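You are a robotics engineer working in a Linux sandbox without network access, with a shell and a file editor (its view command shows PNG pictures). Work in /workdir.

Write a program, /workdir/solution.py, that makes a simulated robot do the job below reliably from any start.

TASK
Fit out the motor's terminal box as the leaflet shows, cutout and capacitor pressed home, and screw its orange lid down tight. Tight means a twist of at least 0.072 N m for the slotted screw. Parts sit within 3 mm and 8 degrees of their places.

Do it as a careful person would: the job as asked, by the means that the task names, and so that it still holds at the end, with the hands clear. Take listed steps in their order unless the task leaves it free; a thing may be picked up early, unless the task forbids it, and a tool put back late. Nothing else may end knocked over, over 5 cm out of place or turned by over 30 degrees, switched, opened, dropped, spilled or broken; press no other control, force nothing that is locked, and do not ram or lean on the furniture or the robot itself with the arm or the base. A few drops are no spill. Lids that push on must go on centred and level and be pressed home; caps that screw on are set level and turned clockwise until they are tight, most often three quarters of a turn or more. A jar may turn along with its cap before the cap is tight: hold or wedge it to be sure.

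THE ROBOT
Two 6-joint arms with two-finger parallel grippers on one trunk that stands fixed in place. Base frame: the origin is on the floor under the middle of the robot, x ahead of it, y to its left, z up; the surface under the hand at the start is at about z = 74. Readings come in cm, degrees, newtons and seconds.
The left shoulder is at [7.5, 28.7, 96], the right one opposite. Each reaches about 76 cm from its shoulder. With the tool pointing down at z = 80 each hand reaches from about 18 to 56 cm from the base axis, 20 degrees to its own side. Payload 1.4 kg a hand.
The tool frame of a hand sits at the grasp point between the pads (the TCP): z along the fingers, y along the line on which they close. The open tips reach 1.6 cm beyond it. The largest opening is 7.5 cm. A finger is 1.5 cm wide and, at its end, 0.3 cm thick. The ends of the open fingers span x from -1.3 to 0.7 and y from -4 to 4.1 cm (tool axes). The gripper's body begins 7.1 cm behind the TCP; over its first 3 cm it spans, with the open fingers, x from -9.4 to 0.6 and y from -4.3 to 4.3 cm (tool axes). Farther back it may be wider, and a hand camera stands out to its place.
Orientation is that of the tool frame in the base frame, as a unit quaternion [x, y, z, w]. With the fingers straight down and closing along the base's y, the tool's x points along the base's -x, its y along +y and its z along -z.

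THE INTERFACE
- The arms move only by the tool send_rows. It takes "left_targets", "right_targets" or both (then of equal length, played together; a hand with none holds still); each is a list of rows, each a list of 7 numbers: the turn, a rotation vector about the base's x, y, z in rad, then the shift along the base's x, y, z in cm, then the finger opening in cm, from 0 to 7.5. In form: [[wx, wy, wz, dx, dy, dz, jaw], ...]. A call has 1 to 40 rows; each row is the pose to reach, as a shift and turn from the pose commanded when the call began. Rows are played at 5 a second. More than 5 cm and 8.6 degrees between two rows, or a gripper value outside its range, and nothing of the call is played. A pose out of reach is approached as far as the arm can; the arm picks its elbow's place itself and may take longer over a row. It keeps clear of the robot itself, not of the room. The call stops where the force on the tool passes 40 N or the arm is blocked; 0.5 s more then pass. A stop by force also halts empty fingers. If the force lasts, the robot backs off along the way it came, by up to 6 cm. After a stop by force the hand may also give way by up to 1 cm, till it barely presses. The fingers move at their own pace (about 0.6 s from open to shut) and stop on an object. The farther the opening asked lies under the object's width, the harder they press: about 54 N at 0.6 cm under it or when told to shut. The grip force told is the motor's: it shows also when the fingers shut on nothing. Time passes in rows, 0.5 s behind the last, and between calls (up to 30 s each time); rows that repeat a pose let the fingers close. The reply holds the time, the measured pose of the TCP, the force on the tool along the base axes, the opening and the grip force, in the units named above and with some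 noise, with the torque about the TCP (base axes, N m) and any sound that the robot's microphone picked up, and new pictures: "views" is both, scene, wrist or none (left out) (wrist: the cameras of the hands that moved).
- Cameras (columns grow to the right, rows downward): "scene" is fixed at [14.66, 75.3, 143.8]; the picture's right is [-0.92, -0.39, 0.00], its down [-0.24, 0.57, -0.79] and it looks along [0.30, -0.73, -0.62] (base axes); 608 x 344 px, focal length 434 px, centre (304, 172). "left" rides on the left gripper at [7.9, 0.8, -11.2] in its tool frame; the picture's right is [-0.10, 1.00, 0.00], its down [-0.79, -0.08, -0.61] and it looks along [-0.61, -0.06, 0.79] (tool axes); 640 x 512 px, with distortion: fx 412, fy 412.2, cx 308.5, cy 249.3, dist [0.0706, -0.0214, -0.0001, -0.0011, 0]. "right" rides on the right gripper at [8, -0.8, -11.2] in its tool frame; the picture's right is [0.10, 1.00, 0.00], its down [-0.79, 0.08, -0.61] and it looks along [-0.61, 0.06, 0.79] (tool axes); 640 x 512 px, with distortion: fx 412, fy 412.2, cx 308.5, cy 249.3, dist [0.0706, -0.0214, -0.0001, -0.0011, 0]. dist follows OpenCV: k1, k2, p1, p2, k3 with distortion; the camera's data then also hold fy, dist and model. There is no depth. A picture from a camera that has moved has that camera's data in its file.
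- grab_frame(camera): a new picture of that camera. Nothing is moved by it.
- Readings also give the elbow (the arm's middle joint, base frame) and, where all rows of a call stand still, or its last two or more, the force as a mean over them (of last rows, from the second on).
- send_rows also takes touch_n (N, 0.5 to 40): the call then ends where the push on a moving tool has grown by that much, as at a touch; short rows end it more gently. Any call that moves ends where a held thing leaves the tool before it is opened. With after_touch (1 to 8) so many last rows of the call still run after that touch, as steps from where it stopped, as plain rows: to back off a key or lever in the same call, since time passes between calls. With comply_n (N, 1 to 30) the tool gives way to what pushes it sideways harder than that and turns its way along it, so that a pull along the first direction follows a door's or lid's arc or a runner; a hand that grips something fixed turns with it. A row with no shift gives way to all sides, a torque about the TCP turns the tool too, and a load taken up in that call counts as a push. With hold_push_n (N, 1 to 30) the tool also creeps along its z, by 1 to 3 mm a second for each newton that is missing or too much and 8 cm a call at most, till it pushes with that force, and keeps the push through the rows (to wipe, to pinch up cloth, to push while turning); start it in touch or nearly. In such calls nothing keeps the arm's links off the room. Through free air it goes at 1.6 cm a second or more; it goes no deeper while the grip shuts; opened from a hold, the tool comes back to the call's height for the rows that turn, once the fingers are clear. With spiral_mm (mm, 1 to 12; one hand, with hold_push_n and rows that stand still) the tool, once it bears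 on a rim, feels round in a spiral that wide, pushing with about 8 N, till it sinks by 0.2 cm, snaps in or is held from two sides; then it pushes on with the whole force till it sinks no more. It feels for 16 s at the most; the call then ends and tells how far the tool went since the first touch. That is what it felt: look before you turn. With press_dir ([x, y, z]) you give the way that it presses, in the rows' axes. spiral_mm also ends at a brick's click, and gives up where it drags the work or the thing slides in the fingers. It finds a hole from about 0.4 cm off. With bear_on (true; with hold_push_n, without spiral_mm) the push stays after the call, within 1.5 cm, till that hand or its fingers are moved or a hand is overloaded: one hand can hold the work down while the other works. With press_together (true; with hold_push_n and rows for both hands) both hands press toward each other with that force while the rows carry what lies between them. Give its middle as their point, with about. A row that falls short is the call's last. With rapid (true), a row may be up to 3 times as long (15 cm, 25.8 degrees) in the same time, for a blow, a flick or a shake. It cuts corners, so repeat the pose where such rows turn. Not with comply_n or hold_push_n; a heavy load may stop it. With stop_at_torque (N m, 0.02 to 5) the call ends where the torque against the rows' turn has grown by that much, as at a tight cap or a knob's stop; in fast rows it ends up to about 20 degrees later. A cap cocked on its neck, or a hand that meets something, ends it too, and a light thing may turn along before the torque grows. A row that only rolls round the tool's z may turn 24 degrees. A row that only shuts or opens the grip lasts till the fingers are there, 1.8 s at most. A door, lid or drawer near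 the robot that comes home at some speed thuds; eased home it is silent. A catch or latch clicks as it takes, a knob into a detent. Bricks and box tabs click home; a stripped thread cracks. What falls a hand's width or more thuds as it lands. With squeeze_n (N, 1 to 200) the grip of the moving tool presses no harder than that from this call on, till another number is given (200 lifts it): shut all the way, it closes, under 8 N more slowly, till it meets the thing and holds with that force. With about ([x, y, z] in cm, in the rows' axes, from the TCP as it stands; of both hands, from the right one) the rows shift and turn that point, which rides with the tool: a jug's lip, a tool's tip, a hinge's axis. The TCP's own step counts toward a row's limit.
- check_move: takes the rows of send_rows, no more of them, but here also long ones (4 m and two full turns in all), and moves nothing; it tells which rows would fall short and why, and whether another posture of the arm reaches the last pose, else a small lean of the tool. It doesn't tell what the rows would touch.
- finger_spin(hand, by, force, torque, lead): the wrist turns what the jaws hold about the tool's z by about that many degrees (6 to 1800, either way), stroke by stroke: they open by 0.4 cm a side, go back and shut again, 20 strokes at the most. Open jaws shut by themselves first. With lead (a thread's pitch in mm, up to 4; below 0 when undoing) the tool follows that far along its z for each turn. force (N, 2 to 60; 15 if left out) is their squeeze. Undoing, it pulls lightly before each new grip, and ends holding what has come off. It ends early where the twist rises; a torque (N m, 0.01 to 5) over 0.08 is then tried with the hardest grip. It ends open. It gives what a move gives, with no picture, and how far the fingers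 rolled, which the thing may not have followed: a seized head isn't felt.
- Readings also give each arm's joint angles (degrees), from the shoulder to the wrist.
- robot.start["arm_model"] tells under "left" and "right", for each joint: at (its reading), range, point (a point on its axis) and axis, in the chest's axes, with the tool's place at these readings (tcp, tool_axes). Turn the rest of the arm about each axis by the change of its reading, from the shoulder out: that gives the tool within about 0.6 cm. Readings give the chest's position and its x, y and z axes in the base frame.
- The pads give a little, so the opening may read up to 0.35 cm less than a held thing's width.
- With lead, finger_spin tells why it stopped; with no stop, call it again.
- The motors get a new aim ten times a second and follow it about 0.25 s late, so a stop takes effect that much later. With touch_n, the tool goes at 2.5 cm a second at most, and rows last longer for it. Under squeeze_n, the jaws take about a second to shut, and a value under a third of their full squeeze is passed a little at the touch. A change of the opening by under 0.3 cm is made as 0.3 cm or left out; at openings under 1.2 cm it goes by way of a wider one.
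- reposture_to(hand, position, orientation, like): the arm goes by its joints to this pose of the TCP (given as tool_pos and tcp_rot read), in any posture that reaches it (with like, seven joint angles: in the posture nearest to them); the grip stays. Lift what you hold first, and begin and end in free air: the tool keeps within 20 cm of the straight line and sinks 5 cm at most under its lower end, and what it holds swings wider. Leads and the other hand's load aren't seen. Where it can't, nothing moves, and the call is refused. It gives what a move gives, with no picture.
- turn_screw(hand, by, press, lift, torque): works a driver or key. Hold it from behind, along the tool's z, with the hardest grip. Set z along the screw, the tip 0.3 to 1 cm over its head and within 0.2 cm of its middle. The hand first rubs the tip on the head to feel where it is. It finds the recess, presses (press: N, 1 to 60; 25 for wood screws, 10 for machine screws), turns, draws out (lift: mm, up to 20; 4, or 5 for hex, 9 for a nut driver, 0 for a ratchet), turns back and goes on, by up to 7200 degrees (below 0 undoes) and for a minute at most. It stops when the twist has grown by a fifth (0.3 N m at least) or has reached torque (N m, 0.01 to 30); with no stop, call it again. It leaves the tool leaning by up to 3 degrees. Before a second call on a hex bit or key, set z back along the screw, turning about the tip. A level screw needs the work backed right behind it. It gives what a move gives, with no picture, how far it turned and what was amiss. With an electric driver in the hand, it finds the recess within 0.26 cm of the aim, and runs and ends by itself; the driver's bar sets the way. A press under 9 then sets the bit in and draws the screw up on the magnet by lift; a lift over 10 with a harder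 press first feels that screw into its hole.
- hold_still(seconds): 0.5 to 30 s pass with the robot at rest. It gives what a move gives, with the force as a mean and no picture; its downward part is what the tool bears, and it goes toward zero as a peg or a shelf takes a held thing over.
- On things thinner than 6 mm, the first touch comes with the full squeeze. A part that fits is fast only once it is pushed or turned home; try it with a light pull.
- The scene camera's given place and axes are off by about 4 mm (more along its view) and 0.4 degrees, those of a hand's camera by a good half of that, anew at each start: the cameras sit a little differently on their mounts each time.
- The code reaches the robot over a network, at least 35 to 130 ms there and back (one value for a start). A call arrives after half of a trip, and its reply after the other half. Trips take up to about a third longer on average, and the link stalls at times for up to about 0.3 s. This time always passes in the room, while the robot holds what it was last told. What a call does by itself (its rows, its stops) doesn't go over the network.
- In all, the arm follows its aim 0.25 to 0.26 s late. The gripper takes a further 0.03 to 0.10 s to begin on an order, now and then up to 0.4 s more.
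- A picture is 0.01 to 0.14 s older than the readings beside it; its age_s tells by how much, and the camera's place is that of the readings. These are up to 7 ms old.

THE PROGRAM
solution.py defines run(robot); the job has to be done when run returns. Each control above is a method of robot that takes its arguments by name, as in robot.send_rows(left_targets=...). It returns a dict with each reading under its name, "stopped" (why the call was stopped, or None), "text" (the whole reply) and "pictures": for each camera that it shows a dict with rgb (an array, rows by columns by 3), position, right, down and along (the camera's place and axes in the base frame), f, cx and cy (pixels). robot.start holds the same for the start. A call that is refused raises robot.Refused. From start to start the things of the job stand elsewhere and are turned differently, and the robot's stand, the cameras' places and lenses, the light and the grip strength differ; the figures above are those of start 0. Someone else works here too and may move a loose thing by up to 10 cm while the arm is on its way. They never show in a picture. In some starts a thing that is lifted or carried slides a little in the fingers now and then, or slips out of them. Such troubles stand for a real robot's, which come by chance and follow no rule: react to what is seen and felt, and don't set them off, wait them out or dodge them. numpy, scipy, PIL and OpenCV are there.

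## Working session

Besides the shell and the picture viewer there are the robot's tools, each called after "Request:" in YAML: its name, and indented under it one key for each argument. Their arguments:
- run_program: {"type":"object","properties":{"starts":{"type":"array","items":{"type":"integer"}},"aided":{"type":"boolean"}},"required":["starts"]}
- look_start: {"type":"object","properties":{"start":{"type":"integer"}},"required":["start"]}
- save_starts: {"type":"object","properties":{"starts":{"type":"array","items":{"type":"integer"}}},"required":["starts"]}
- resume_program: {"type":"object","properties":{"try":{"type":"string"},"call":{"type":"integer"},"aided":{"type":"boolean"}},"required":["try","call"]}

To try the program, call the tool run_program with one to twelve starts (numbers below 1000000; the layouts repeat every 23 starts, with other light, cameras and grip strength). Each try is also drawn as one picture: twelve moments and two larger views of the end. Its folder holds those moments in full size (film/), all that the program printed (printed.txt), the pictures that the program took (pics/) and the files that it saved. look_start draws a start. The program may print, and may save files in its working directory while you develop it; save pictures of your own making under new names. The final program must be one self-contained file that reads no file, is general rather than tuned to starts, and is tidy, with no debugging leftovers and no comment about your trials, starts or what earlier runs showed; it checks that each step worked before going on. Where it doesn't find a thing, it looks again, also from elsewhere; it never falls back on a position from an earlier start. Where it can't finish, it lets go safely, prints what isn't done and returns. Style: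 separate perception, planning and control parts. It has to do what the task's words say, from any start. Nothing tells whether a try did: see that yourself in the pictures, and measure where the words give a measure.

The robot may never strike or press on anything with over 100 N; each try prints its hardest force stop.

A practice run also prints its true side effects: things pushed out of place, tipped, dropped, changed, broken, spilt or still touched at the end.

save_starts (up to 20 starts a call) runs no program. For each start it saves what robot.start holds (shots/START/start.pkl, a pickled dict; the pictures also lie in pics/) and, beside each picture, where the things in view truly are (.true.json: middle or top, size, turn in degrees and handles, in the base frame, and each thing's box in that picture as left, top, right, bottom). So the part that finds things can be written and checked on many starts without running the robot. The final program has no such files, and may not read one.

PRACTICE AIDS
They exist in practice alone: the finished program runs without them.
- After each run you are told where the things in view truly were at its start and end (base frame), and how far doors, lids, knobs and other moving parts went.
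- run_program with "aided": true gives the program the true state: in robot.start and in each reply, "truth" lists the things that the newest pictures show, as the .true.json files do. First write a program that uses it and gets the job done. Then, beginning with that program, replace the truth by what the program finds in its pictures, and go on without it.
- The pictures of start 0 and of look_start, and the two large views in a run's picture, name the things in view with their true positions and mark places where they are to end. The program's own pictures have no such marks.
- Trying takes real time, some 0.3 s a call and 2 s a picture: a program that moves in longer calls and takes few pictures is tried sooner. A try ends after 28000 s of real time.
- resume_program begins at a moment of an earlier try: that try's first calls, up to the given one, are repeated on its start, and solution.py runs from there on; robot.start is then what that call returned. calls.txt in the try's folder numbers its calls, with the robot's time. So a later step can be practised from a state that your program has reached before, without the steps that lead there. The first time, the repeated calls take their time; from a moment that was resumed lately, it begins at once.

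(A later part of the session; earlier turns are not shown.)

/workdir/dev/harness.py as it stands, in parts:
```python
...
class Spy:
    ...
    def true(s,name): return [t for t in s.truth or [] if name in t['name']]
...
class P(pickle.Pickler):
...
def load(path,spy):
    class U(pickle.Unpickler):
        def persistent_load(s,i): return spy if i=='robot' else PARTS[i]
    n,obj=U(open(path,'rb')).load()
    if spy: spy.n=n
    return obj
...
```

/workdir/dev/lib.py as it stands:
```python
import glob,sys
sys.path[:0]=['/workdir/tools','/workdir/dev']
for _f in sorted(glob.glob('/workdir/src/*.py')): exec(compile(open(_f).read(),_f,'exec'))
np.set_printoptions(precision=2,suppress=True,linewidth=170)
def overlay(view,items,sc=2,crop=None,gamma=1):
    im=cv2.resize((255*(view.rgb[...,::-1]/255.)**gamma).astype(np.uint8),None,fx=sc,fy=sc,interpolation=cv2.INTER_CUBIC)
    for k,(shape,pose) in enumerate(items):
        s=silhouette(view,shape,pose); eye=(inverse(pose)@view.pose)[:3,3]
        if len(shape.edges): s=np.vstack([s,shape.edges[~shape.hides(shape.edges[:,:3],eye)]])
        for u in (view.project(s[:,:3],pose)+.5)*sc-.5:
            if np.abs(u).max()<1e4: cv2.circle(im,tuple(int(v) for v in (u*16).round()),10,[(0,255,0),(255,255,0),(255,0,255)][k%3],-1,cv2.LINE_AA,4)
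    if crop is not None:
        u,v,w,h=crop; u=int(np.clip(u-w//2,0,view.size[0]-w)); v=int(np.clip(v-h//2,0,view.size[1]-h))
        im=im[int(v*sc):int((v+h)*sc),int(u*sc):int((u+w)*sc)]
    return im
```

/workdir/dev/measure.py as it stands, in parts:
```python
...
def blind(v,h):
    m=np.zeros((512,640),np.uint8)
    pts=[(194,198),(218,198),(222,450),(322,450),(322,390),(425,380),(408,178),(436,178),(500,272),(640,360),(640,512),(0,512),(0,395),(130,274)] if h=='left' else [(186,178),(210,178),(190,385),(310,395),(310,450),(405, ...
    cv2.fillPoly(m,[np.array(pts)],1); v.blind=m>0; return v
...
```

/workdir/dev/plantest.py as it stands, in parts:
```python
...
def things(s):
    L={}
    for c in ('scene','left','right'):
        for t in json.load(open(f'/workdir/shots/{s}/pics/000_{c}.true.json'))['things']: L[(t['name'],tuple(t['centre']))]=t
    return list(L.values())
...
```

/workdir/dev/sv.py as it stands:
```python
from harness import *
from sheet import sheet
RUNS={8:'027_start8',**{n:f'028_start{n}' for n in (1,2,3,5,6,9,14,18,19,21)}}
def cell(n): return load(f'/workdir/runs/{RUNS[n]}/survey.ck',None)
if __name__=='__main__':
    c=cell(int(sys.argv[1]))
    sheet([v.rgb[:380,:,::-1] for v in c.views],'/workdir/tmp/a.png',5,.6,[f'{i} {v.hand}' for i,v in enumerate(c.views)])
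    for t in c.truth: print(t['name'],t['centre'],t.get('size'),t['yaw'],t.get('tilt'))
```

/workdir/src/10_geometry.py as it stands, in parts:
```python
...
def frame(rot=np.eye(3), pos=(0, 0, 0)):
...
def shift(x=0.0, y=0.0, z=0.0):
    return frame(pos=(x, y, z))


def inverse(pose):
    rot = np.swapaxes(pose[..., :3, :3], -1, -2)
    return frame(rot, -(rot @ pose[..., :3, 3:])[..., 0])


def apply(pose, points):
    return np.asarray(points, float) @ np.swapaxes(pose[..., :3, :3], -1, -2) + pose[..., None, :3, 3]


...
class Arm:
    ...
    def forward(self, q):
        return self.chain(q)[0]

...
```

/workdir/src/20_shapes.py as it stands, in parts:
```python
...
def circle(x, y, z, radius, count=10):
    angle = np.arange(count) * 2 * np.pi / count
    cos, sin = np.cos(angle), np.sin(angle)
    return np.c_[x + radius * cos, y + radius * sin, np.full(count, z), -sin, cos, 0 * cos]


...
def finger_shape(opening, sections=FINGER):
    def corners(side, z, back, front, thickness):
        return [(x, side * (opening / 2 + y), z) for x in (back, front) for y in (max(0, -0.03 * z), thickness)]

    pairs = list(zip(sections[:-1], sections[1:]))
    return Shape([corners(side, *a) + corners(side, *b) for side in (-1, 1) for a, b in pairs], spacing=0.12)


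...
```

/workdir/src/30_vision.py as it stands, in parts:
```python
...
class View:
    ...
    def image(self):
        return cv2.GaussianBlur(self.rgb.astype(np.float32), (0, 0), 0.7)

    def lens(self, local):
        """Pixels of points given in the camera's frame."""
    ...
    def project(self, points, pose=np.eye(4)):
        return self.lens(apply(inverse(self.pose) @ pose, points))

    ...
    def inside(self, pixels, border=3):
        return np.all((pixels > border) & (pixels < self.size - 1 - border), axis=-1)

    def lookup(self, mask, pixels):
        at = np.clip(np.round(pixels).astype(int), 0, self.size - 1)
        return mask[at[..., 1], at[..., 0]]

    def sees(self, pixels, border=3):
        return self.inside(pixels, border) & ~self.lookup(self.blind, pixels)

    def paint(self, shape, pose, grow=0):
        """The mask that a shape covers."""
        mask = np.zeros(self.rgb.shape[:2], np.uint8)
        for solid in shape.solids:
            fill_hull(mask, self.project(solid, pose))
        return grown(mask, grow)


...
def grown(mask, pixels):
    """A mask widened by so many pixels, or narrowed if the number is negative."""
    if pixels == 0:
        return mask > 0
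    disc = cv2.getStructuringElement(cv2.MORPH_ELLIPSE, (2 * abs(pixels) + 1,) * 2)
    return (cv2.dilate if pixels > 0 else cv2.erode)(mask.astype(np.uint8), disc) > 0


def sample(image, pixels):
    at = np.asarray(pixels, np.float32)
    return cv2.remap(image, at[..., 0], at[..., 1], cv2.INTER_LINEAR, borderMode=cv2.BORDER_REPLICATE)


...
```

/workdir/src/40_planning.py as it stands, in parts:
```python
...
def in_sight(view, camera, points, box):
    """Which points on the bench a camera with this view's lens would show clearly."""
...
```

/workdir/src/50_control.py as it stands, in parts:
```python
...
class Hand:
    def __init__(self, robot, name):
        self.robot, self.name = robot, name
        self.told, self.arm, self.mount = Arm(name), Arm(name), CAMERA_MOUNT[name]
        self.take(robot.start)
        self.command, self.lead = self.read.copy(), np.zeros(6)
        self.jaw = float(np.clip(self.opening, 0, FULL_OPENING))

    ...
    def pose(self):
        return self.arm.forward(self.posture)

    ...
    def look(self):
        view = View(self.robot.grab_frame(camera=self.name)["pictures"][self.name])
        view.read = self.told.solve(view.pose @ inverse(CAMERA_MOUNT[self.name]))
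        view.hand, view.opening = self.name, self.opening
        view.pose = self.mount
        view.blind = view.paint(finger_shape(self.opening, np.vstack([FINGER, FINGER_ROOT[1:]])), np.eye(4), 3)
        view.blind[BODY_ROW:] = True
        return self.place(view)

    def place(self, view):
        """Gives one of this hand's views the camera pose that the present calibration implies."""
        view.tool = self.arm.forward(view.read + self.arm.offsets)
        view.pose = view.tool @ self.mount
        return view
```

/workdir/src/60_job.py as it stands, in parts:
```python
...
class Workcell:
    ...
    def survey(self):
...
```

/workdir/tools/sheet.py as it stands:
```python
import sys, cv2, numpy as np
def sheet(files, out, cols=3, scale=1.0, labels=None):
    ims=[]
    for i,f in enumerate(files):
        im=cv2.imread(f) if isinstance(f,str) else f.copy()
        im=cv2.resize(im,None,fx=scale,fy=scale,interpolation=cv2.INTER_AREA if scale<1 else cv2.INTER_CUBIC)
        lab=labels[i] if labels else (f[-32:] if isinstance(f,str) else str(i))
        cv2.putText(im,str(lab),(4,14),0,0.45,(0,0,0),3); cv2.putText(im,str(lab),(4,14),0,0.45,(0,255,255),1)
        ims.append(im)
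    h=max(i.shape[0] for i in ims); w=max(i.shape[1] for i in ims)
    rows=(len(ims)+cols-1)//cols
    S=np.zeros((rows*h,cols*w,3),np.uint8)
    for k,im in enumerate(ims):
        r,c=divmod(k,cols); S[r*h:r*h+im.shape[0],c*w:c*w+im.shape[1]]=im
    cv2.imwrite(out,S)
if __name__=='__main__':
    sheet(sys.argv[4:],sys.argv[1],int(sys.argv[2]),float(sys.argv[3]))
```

View /workdir/tmp/a.png

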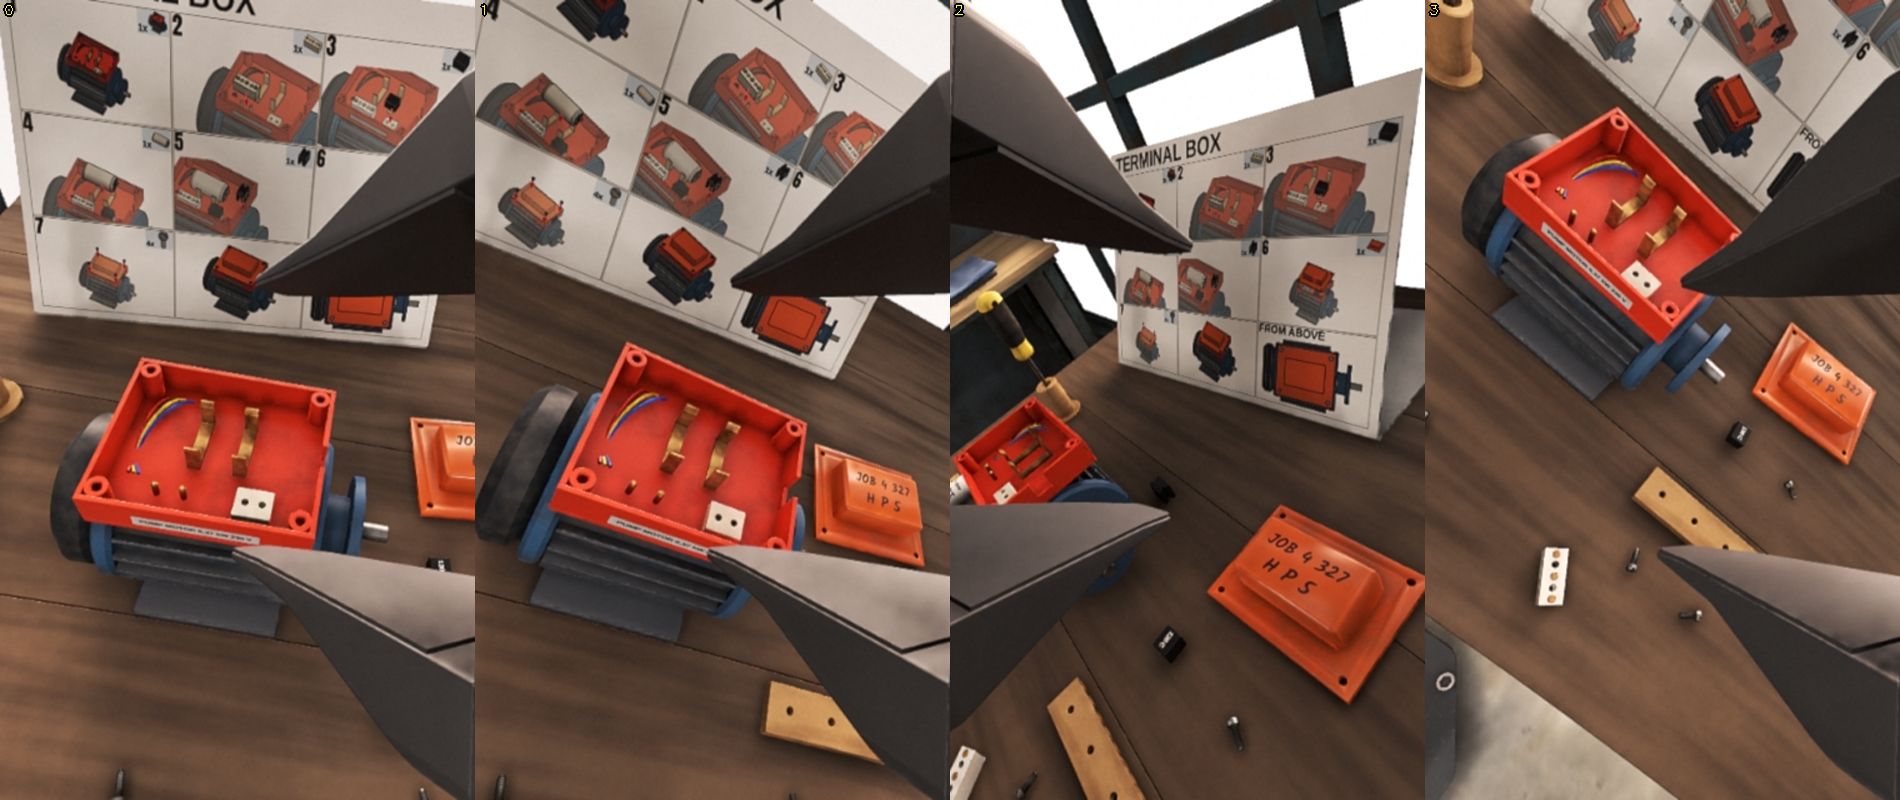

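```bash
cd /workdir; cat > tmp/t.py <<'E'
import sys; sys.path.insert(0,'/workdir/dev')
from sv import *
import json,glob,collections
names=collections.Counter()
for f in glob.glob('/workdir/shots/*/pics/000_*.true.json'):
    for t in json.load(open(f))['things']: names[t['name']]+=1
for n in RUNS:
    c=cell(n)
    for t in c.truth: names[t['name']]+=1
    ang=np.radians(np.arange(0,360,3)); P=np.vstack([np.c_[r*np.cos(ang),r*np.sin(ang),0*ang] for r in (11,14,17,20)])+(*c.box[:2,3],74)
    out=[]
    for cam in ('left','right','scene'):
        S=[]
        for v in [v for v in c.views if v.hand==cam] if cam!='scene' else [c.scene]:
            ok=in_sight(v,v.pose,P,c.box) if cam!='scene' else v.sees(v.project(P))
            if ok.sum()>30:
                s=sample(v.image,v.project(P[ok])[None])[0]; L=np.log(s+8)
                S.append(np.median(np.c_[L[:,0]-L[:,2],L[:,1]-(L[:,0]+L[:,2])/2,s.mean(1)],0))
        S=np.array(S); out.append(f'{cam[0]} {len(S)} u {np.median(S[:,0]):.2f}±{S[:,0].std():.2f} w {np.median(S[:,1]):.3f}±{S[:,1].std():.3f} l {S[:,2].min():.0f}-{S[:,2].max():.0f}' if len(S) else '')
    print(n,' | '.join(out))
print(names)
E
python3 tmp/t.py
```

```text
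8 l 9 u 0.42±0.03 w -0.033±0.003 l 45-89 | r 10 u 0.51±0.03 w -0.029±0.002 l 43-73 | s 1 u 0.43±0.00 w -0.013±0.000 l 48-48
1 l 9 u 0.36±0.02 w -0.007±0.004 l 84-132 | r 9 u 0.39±0.01 w 0.016±0.003 l 61-122 | s 1 u 0.40±0.00 w -0.010±0.000 l 68-68
2 l 10 u 0.37±0.01 w 0.021±0.004 l 68-130 | r 4 u 0.34±0.01 w 0.041±0.002 l 69-90 | s 1 u 0.39±0.00 w 0.009±0.000 l 61-61
3 l 12 u 0.42±0.02 w -0.002±0.004 l 42-113 | r 5 u 0.46±0.01 w -0.012±0.003 l 71-96 | s 1 u 0.35±0.00 w -0.012±0.000 l 67-67
5 l 6 u 0.34±0.02 w 0.012±0.001 l 55-68 | r 11 u 0.46±0.02 w -0.000±0.003 l 74-128 | s 1 u 0.39±0.00 w -0.010±0.000 l 76-76
6 l 8 u 0.39±0.01 w -0.011±0.002 l 53-65 | r 9 u 0.44±0.01 w -0.016±0.003 l 43-78 | s 1 u 0.36±0.00 w -0.011±0.000 l 33-33
9 l 7 u 0.39±0.03 w -0.034±0.002 l 37-62 | r 9 u 0.40±0.03 w -0.035±0.002 l 35-66 | s 1 u 0.38±0.00 w -0.043±0.000 l 39-39
14 l 5 u 0.39±0.01 w -0.021±0.001 l 52-72 | r 11 u 0.40±0.02 w -0.017±0.002 l 44-76 | s 1 u 0.50±0.00 w -0.035±0.000 l 50-50
18 l 11 u 0.47±0.03 w -0.011±0.002 l 35-87 | r 7 u 0.53±0.01 w -0.009±0.001 l 49-82 | s 1 u 0.50±0.00 w -0.002±0.000 l 61-61
19 l 7 u 0.38±0.01 w -0.001±0.001 l 82-108 | r 9 u 0.37±0.01 w 0.001±0.003 l 63-114 | s 1 u 0.38±0.00 w -0.037±0.000 l 63-63
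21 l 9 u 0.53±0.02 w -0.011±0.003 l 70-114 | r 8 u 0.50±0.01 w -0.010±0.003 l 74-104 | s 1 u 0.38±0.00 w -0.016±0.000 l 65-65
Counter({'slotted screw': 332, 'blue wound pole': 136, 'yellow wound pole': 94, 'terminal block': 92, 'hooded box lid': 92, 'run capacitor': 92, 'cable grommet': 89, 'thermal cutout': 86, 'open pump motor': 83, 'cross screwdriver': 62, 'flat screwdriver': 59, 'red wound pole': 55, 'leaflet': 26, 'insulating disc': 14, 'slot wedge': 3})
```

```bash
cd /workdir; cat > tmp/t.py <<'E'
import sys; sys.path.insert(0,'/workdir/dev')
from sv import *
ims=[];lab=[]
for n in (8,1,18,9):
    c=cell(n)
    for name in ('slotted','cutout','grommet','block','capacitor'):
        T=[t for t in c.truth if name in t['name']]
        fix=c.box@inverse(frame(rz([t for t in c.truth if 'motor' in t['name']][0]['yaw']+90),[*[t for t in c.truth if 'motor' in t['name']][0]['centre'][:2],88.6])@shift(0,.9,0))
        k=0
        for t in T[:1]:
            p=apply(fix,[t['centre']])
            for v in c.views:
                if in_sight(v,v.pose,p,c.box)[0] and k<2:
                    k+=1; u=v.project(p)[0]; s=48
                    im=cv2.getRectSubPix(v.image,(2*s,2*s),tuple(u))
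                    r,g,b=np.moveaxis(im,2,0); ch=(r-b)/(r+b+4); ref=np.median(ch); l=im.mean(2); lr=np.median(l)
                    A=np.vstack([np.clip(im[...,::-1]*100/lr,0,255),np.dstack([np.clip(ch/ref*128,0,255)]*3)]).astype(np.uint8)
                    ims.append(A); lab.append(f'{n} {name[:4]} {np.linalg.norm(p-v.pose[:3,3]):.0f}')
sheet(ims,'/workdir/tmp/a.png',10,2,lab)
E
python3 tmp/t.py
```

```text
(no output)
```

View /workdir/tmp/a.png

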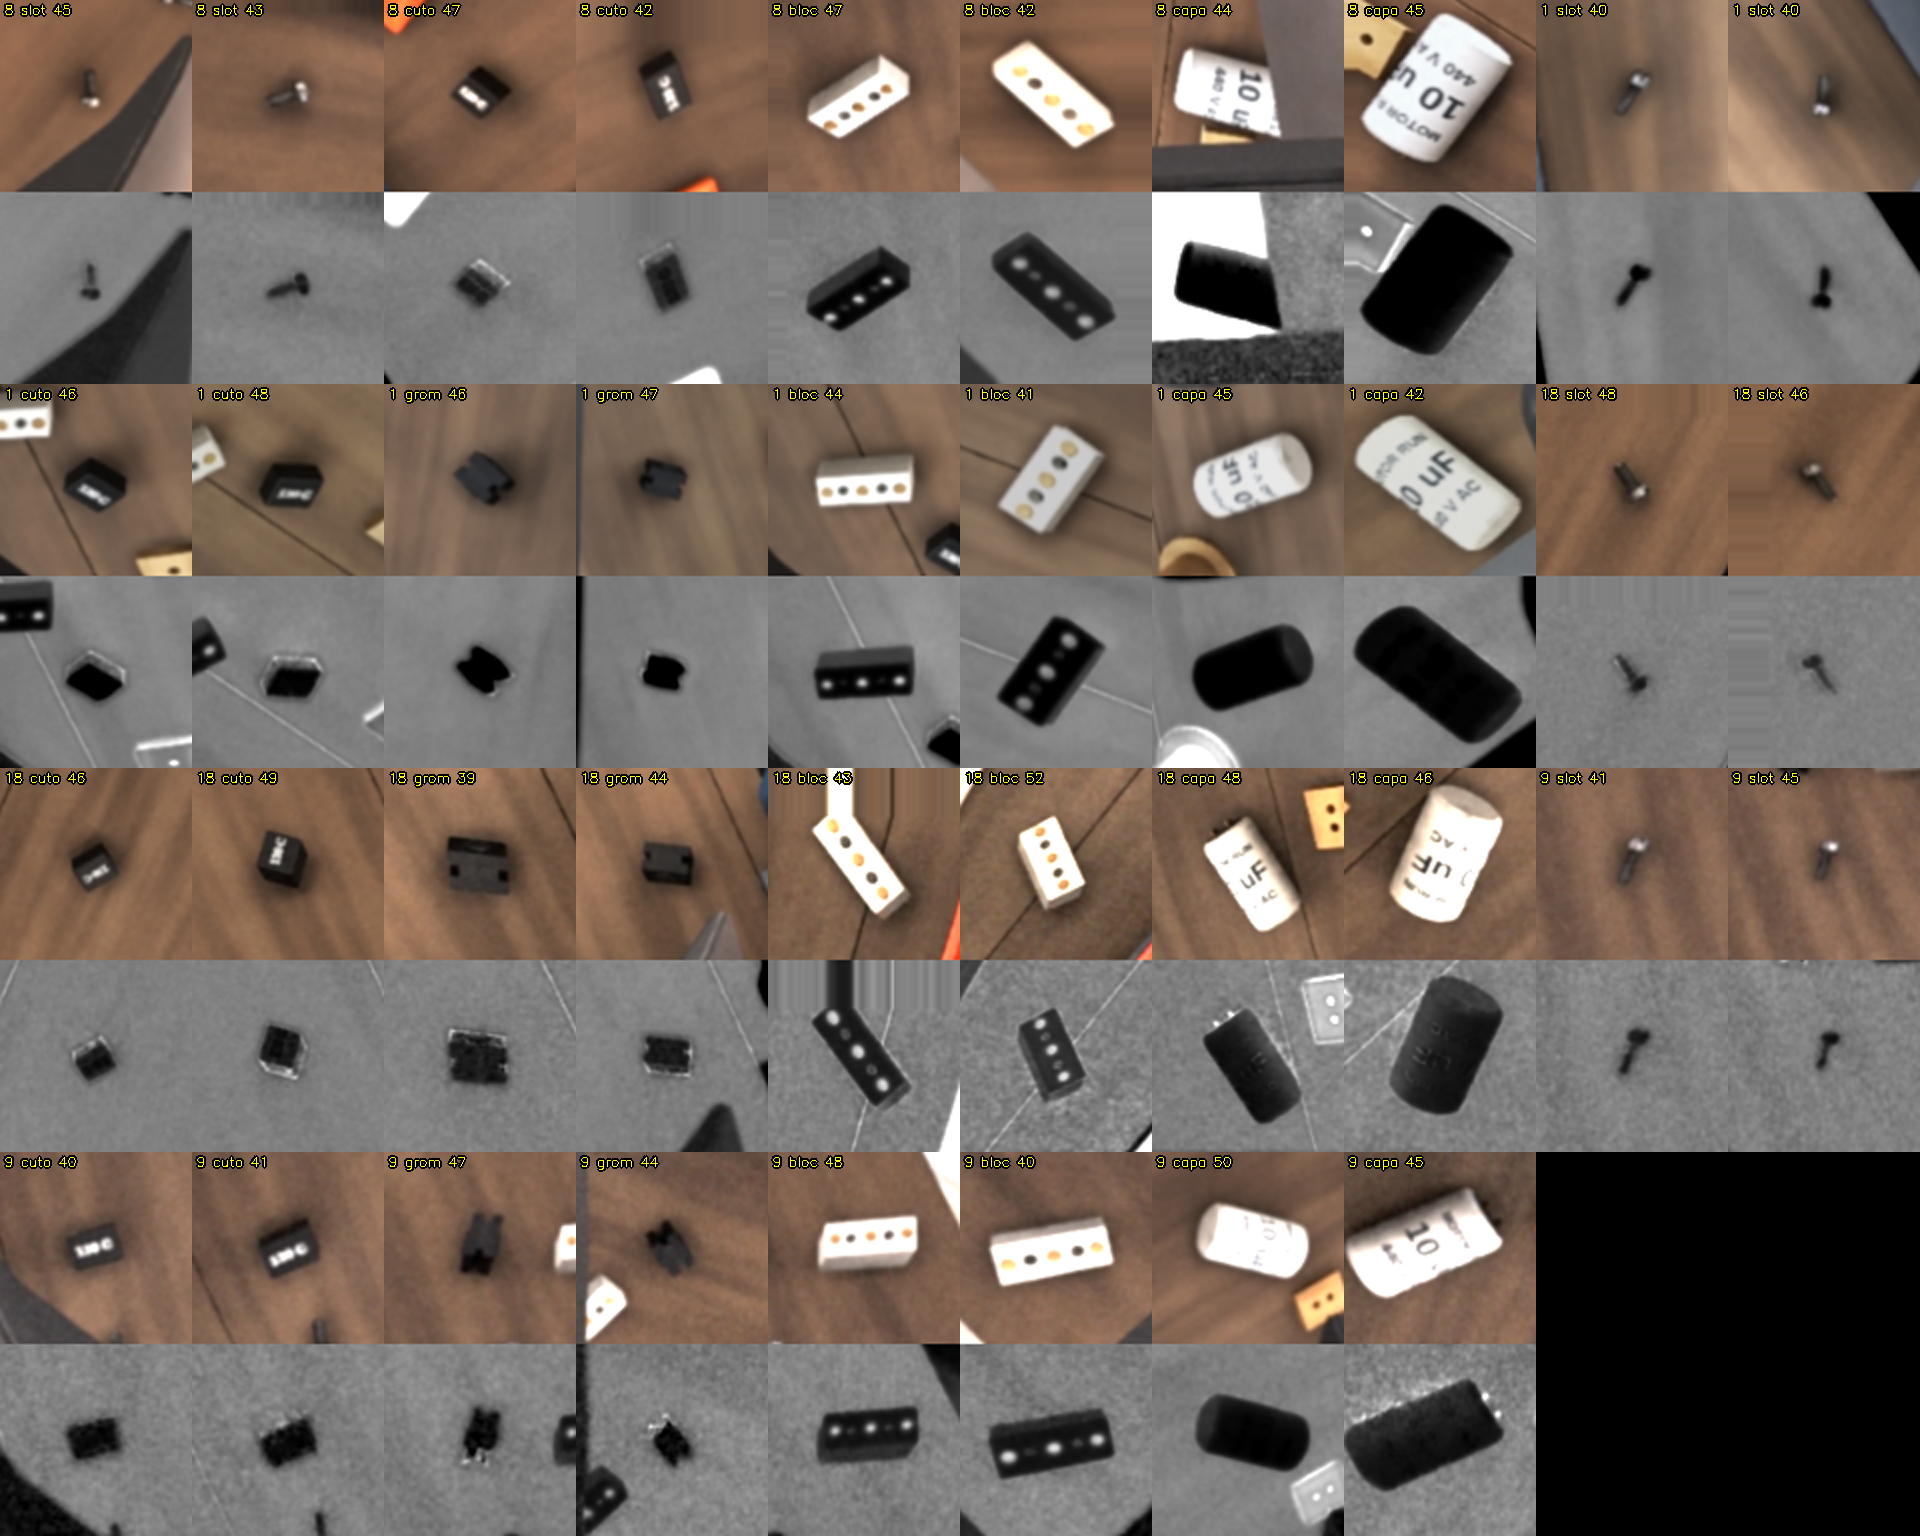

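```bash
cd /workdir; cat > src/37_bench.py <<'E'


# ======================================================================================
# Perception: the bench's wood, what stands on it, and which part lies where.
# ======================================================================================

CELL, TALLEST = 1.0, 27


def hues(image):
    """How warm, how green and how bright each pixel is."""
    red, green, blue = np.moveaxis(image, -1, 0)
    total = red + blue + 4
    return np.stack([(red - blue) / total, (2 * green - red - blue) / total, (red + green + blue) / 3 + 1], -1)


def wood_colour(views, box):
    """The bench's warmth and greenness in these pictures, taken from a ring around the motor."""
    ring = np.vstack([circle(*box[:2, 3], TABLE_Z, radius, 90)[:, :3] for radius in (11, 15, 19)])
    seen = [hues(view.lookup(view.image, view.project(ring[in_sight(view, view.pose, ring, box)]))) for view in views]
    return np.median(np.vstack(seen), 0)[:2]


def ramp(values, low, high):
    return np.clip((values - low) / (high - low), 0, 1).astype(np.float32)


class Tones:
    """A picture against the wood around each pixel: its warmth, its light, the wood itself and all grey things."""

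    def __init__(self, view):
        warm, green, light = np.moveaxis(hues(view.image), -1, 0)
        warm = warm / view.wood[0]
        alike = (np.abs(green - view.wood[1]) < 0.04) & (warm > 0.55) & (warm < 1.25) & ~view.blind
        typical = alike & (np.abs(warm - 1) < 0.12)
        level = np.median(light[typical]) if typical.sum() > 500 else np.median(light)
        weight = grown(alike & (light < 2.2 * level) & (light > 0.3 * level), -2).astype(np.float32)

        def blurred(image):
            small = cv2.resize(image.astype(np.float32), None, fx=0.125, fy=0.125, interpolation=cv2.INTER_AREA)
            return cv2.resize(cv2.GaussianBlur(small, (0, 0), 2.5), image.shape[::-1])

        share = blurred(weight) + 0.01
        self.warm = (warm * share / (blurred(weight * warm) + 0.01)).astype(np.float32)
        self.light = (light * share / (blurred(weight * light) + 0.01 * level)).astype(np.float32)
        self.grey = np.maximum(ramp(self.warm, 0.9, 0.5), ramp(self.light, 0.47, 0.27))
        wood = alike & (np.abs(self.warm - 1) < 0.22) & (self.light > 0.4) & (self.light < 1.6)
        self.wood = cv2.medianBlur(wood.astype(np.uint8), 5) > 0


@functools.lru_cache(maxsize=4)
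def tones(view):
    return Tones(view)


class Clutter:
    """A map of the bench: where bare wood was seen, and how high things may stand everywhere else."""

    def __init__(self, views, box, radius=62):
        steps = np.arange(-radius, radius + 1) * CELL
        self.corner = np.array([box[0, 3] + steps[0], box[1, 3] + steps[0], TABLE_Z])
        self.cells = np.stack(np.meshgrid(box[0, 3] + steps, box[1, 3] + steps, TABLE_Z, indexing="ij"), -1)[:, :, 0]
        self.bare, self.height = np.zeros(self.cells.shape[:2], int), np.full(self.cells.shape[:2], TALLEST)
        self.box, self.shrink = box, 0.0
        for view in views:
            self.carve(view)

    def carve(self, view):
        """Lowers the map to wherever the picture shows wood beyond."""
        inner = cv2.distanceTransform(np.pad(tones(view).wood, 1).astype(np.uint8), cv2.DIST_L2, 3)[1:-1, 1:-1]
        into_camera = inverse(view.pose)
        for level in range(TALLEST):
            wanted = self.height > level if level else np.ones(self.height.shape, bool)
            local = apply(into_camera, self.cells[wanted] + level * CELL * Z)
            pixels = view.lens(local)
            room = view.lookup(inner, pixels) * view.inside(pixels) * local[:, 2] / view.focal[0]
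            free = np.zeros_like(wanted)
            free[wanted] = (room > 0.25 + 0.012 * local[:, 2]) & (local[:, 2] < 75)
            self.height[free] = level
            self.bare += free & (level == 0)
E
python3 - <<'E'
import re
s=open('/workdir/src/50_control.py').read()
s=s.replace("self.told, self.arm, self.mount = Arm(name), Arm(name), CAMERA_MOUNT[name]","self.told, self.arm, self.mount, self.wood = Arm(name), Arm(name), CAMERA_MOUNT[name], None")
s=s.replace("view.pose = view.tool @ self.mount\n","view.pose, view.wood = view.tool @ self.mount, self.wood\n")
open('/workdir/src/50_control.py','w').write(s)
E
cat > dev/sv.py <<'E'
from harness import *
from sheet import sheet
RUNS={8:'027_start8',**{n:f'028_start{n}' for n in (1,2,3,5,6,9,14,18,19,21)}}
def cell(n):
    c=load(f'/workdir/runs/{RUNS[n]}/survey.ck',None)
    for h in c.hands.values():
        own=[v for v in c.views if v.hand==h.name]; h.wood=wood_colour(own,c.box)
        for v in own: h.place(v)
    m=[t for t in c.truth if 'motor' in t['name']][0]
    c.fix=c.box@inverse(frame(rz(m['yaw']+90),[*m['centre'][:2],88.6])@shift(0,.9,0))
    return c
E
cat > tmp/t.py <<'E'
import sys; sys.path.insert(0,'/workdir/dev')
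from sv import *
c=cell(int(sys.argv[1])); ims=[]
for v in c.views:
    t=tones(v); im=v.rgb[...,::-1].copy(); im[t.wood]=im[t.wood]*.5+(0,90,0); im[(t.grey>.5)&~v.blind]=im[(t.grey>.5)&~v.blind]*.5+(120,0,0); ims.append(im[:380])
sheet(ims,'/workdir/tmp/a.png',6,.5)
E
python3 tmp/t.py 1
```

```text
(no output)
```

View /workdir/tmp/a.png

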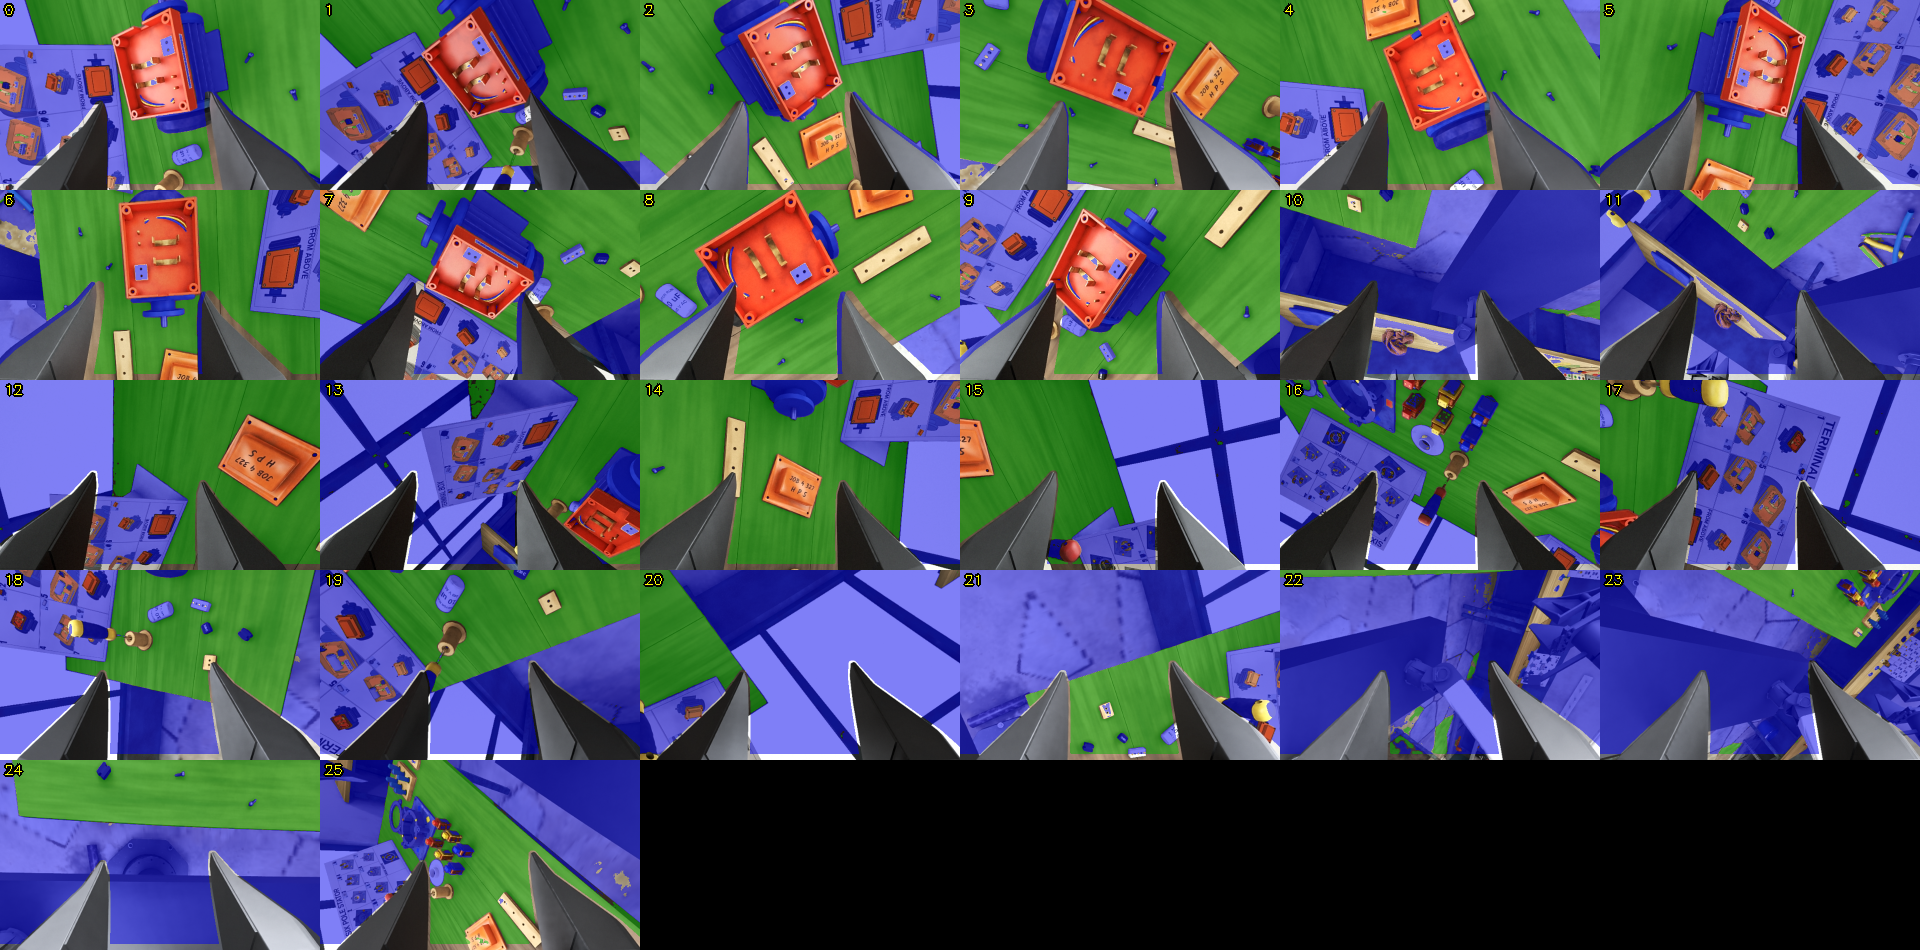

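```bash
cd /workdir; python3 - <<'E'
s=open('/workdir/src/50_control.py').read()
old=s[s.index("        view.pose = self.mount\n"):]
new='''        return self.place(view)

    def place(self, view):
        """Gives one of this hand's views the camera pose that the present calibration implies."""
        view.tool = self.arm.forward(view.read + self.arm.offsets)
        view.pose, view.wood = view.tool @ self.mount, self.wood
        view.blind = view.paint(finger_shape(view.opening, np.vstack([FINGER, FINGER_ROOT[1:]])), view.tool, 3)
        view.blind[BODY_ROW:] = True
        return view
'''
open('/workdir/src/50_control.py','w').write(s.replace(old,new))
E
cat > tmp/t.py <<'E'
import sys; sys.path.insert(0,'/workdir/dev')
from sv import *
ims=[]
for n in RUNS:
    c=cell(n); t0=time.time(); m=Clutter(c.views,c.box); t0=time.time()-t0
    im=cv2.applyColorMap((np.sqrt(m.height/27)*255).astype(np.uint8),cv2.COLORMAP_JET); im[m.bare>0]=(60,60,60); im[m.bare>1]=0
    im=cv2.resize(im,None,fx=3.7,fy=3.7,interpolation=cv2.INTER_NEAREST)
    for t in c.truth:
        p=(apply(c.fix,[t['centre']])[0]-m.corner+.5)*3.7; cv2.circle(im,(int(p[1]),int(p[0])),2,(255,255,255),-1)
    ims.append(im[::-1,::-1].copy())
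print(t0)
sheet(ims,'/workdir/tmp/a.png',4,1,list(RUNS))
E
python3 tmp/t.py
```

```text
1.3941574096679688
```

View /workdir/tmp/a.png

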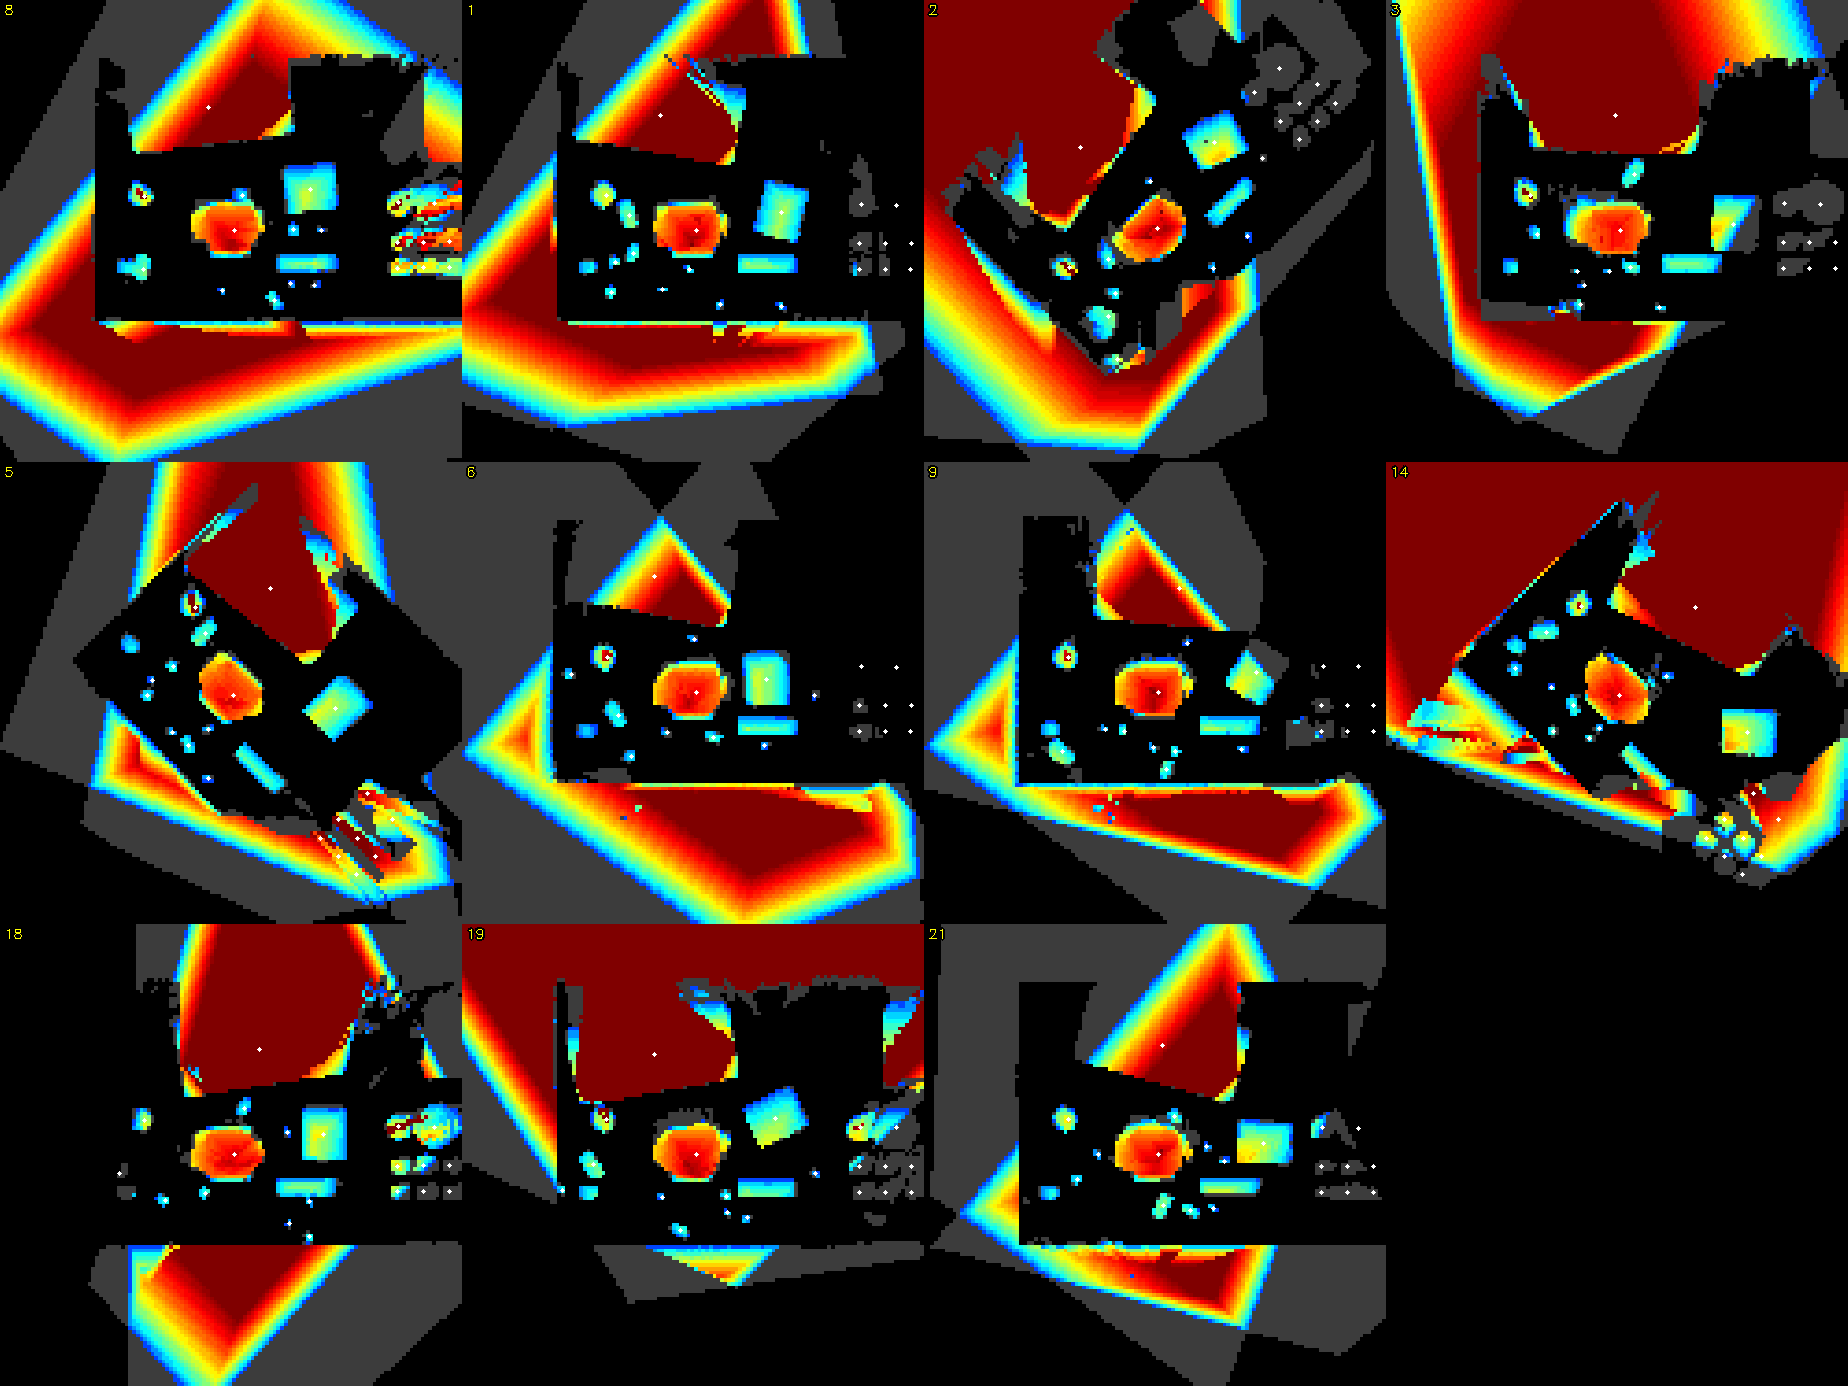

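```bash
cd /workdir; sed -i 's/& (local\[:, 2\] < 75)/\& (local[:, 2] > 3) \& (local[:, 2] < 75)/' src/37_bench.py; python3 tmp/t.py
```

```text
1.5989973545074463
```

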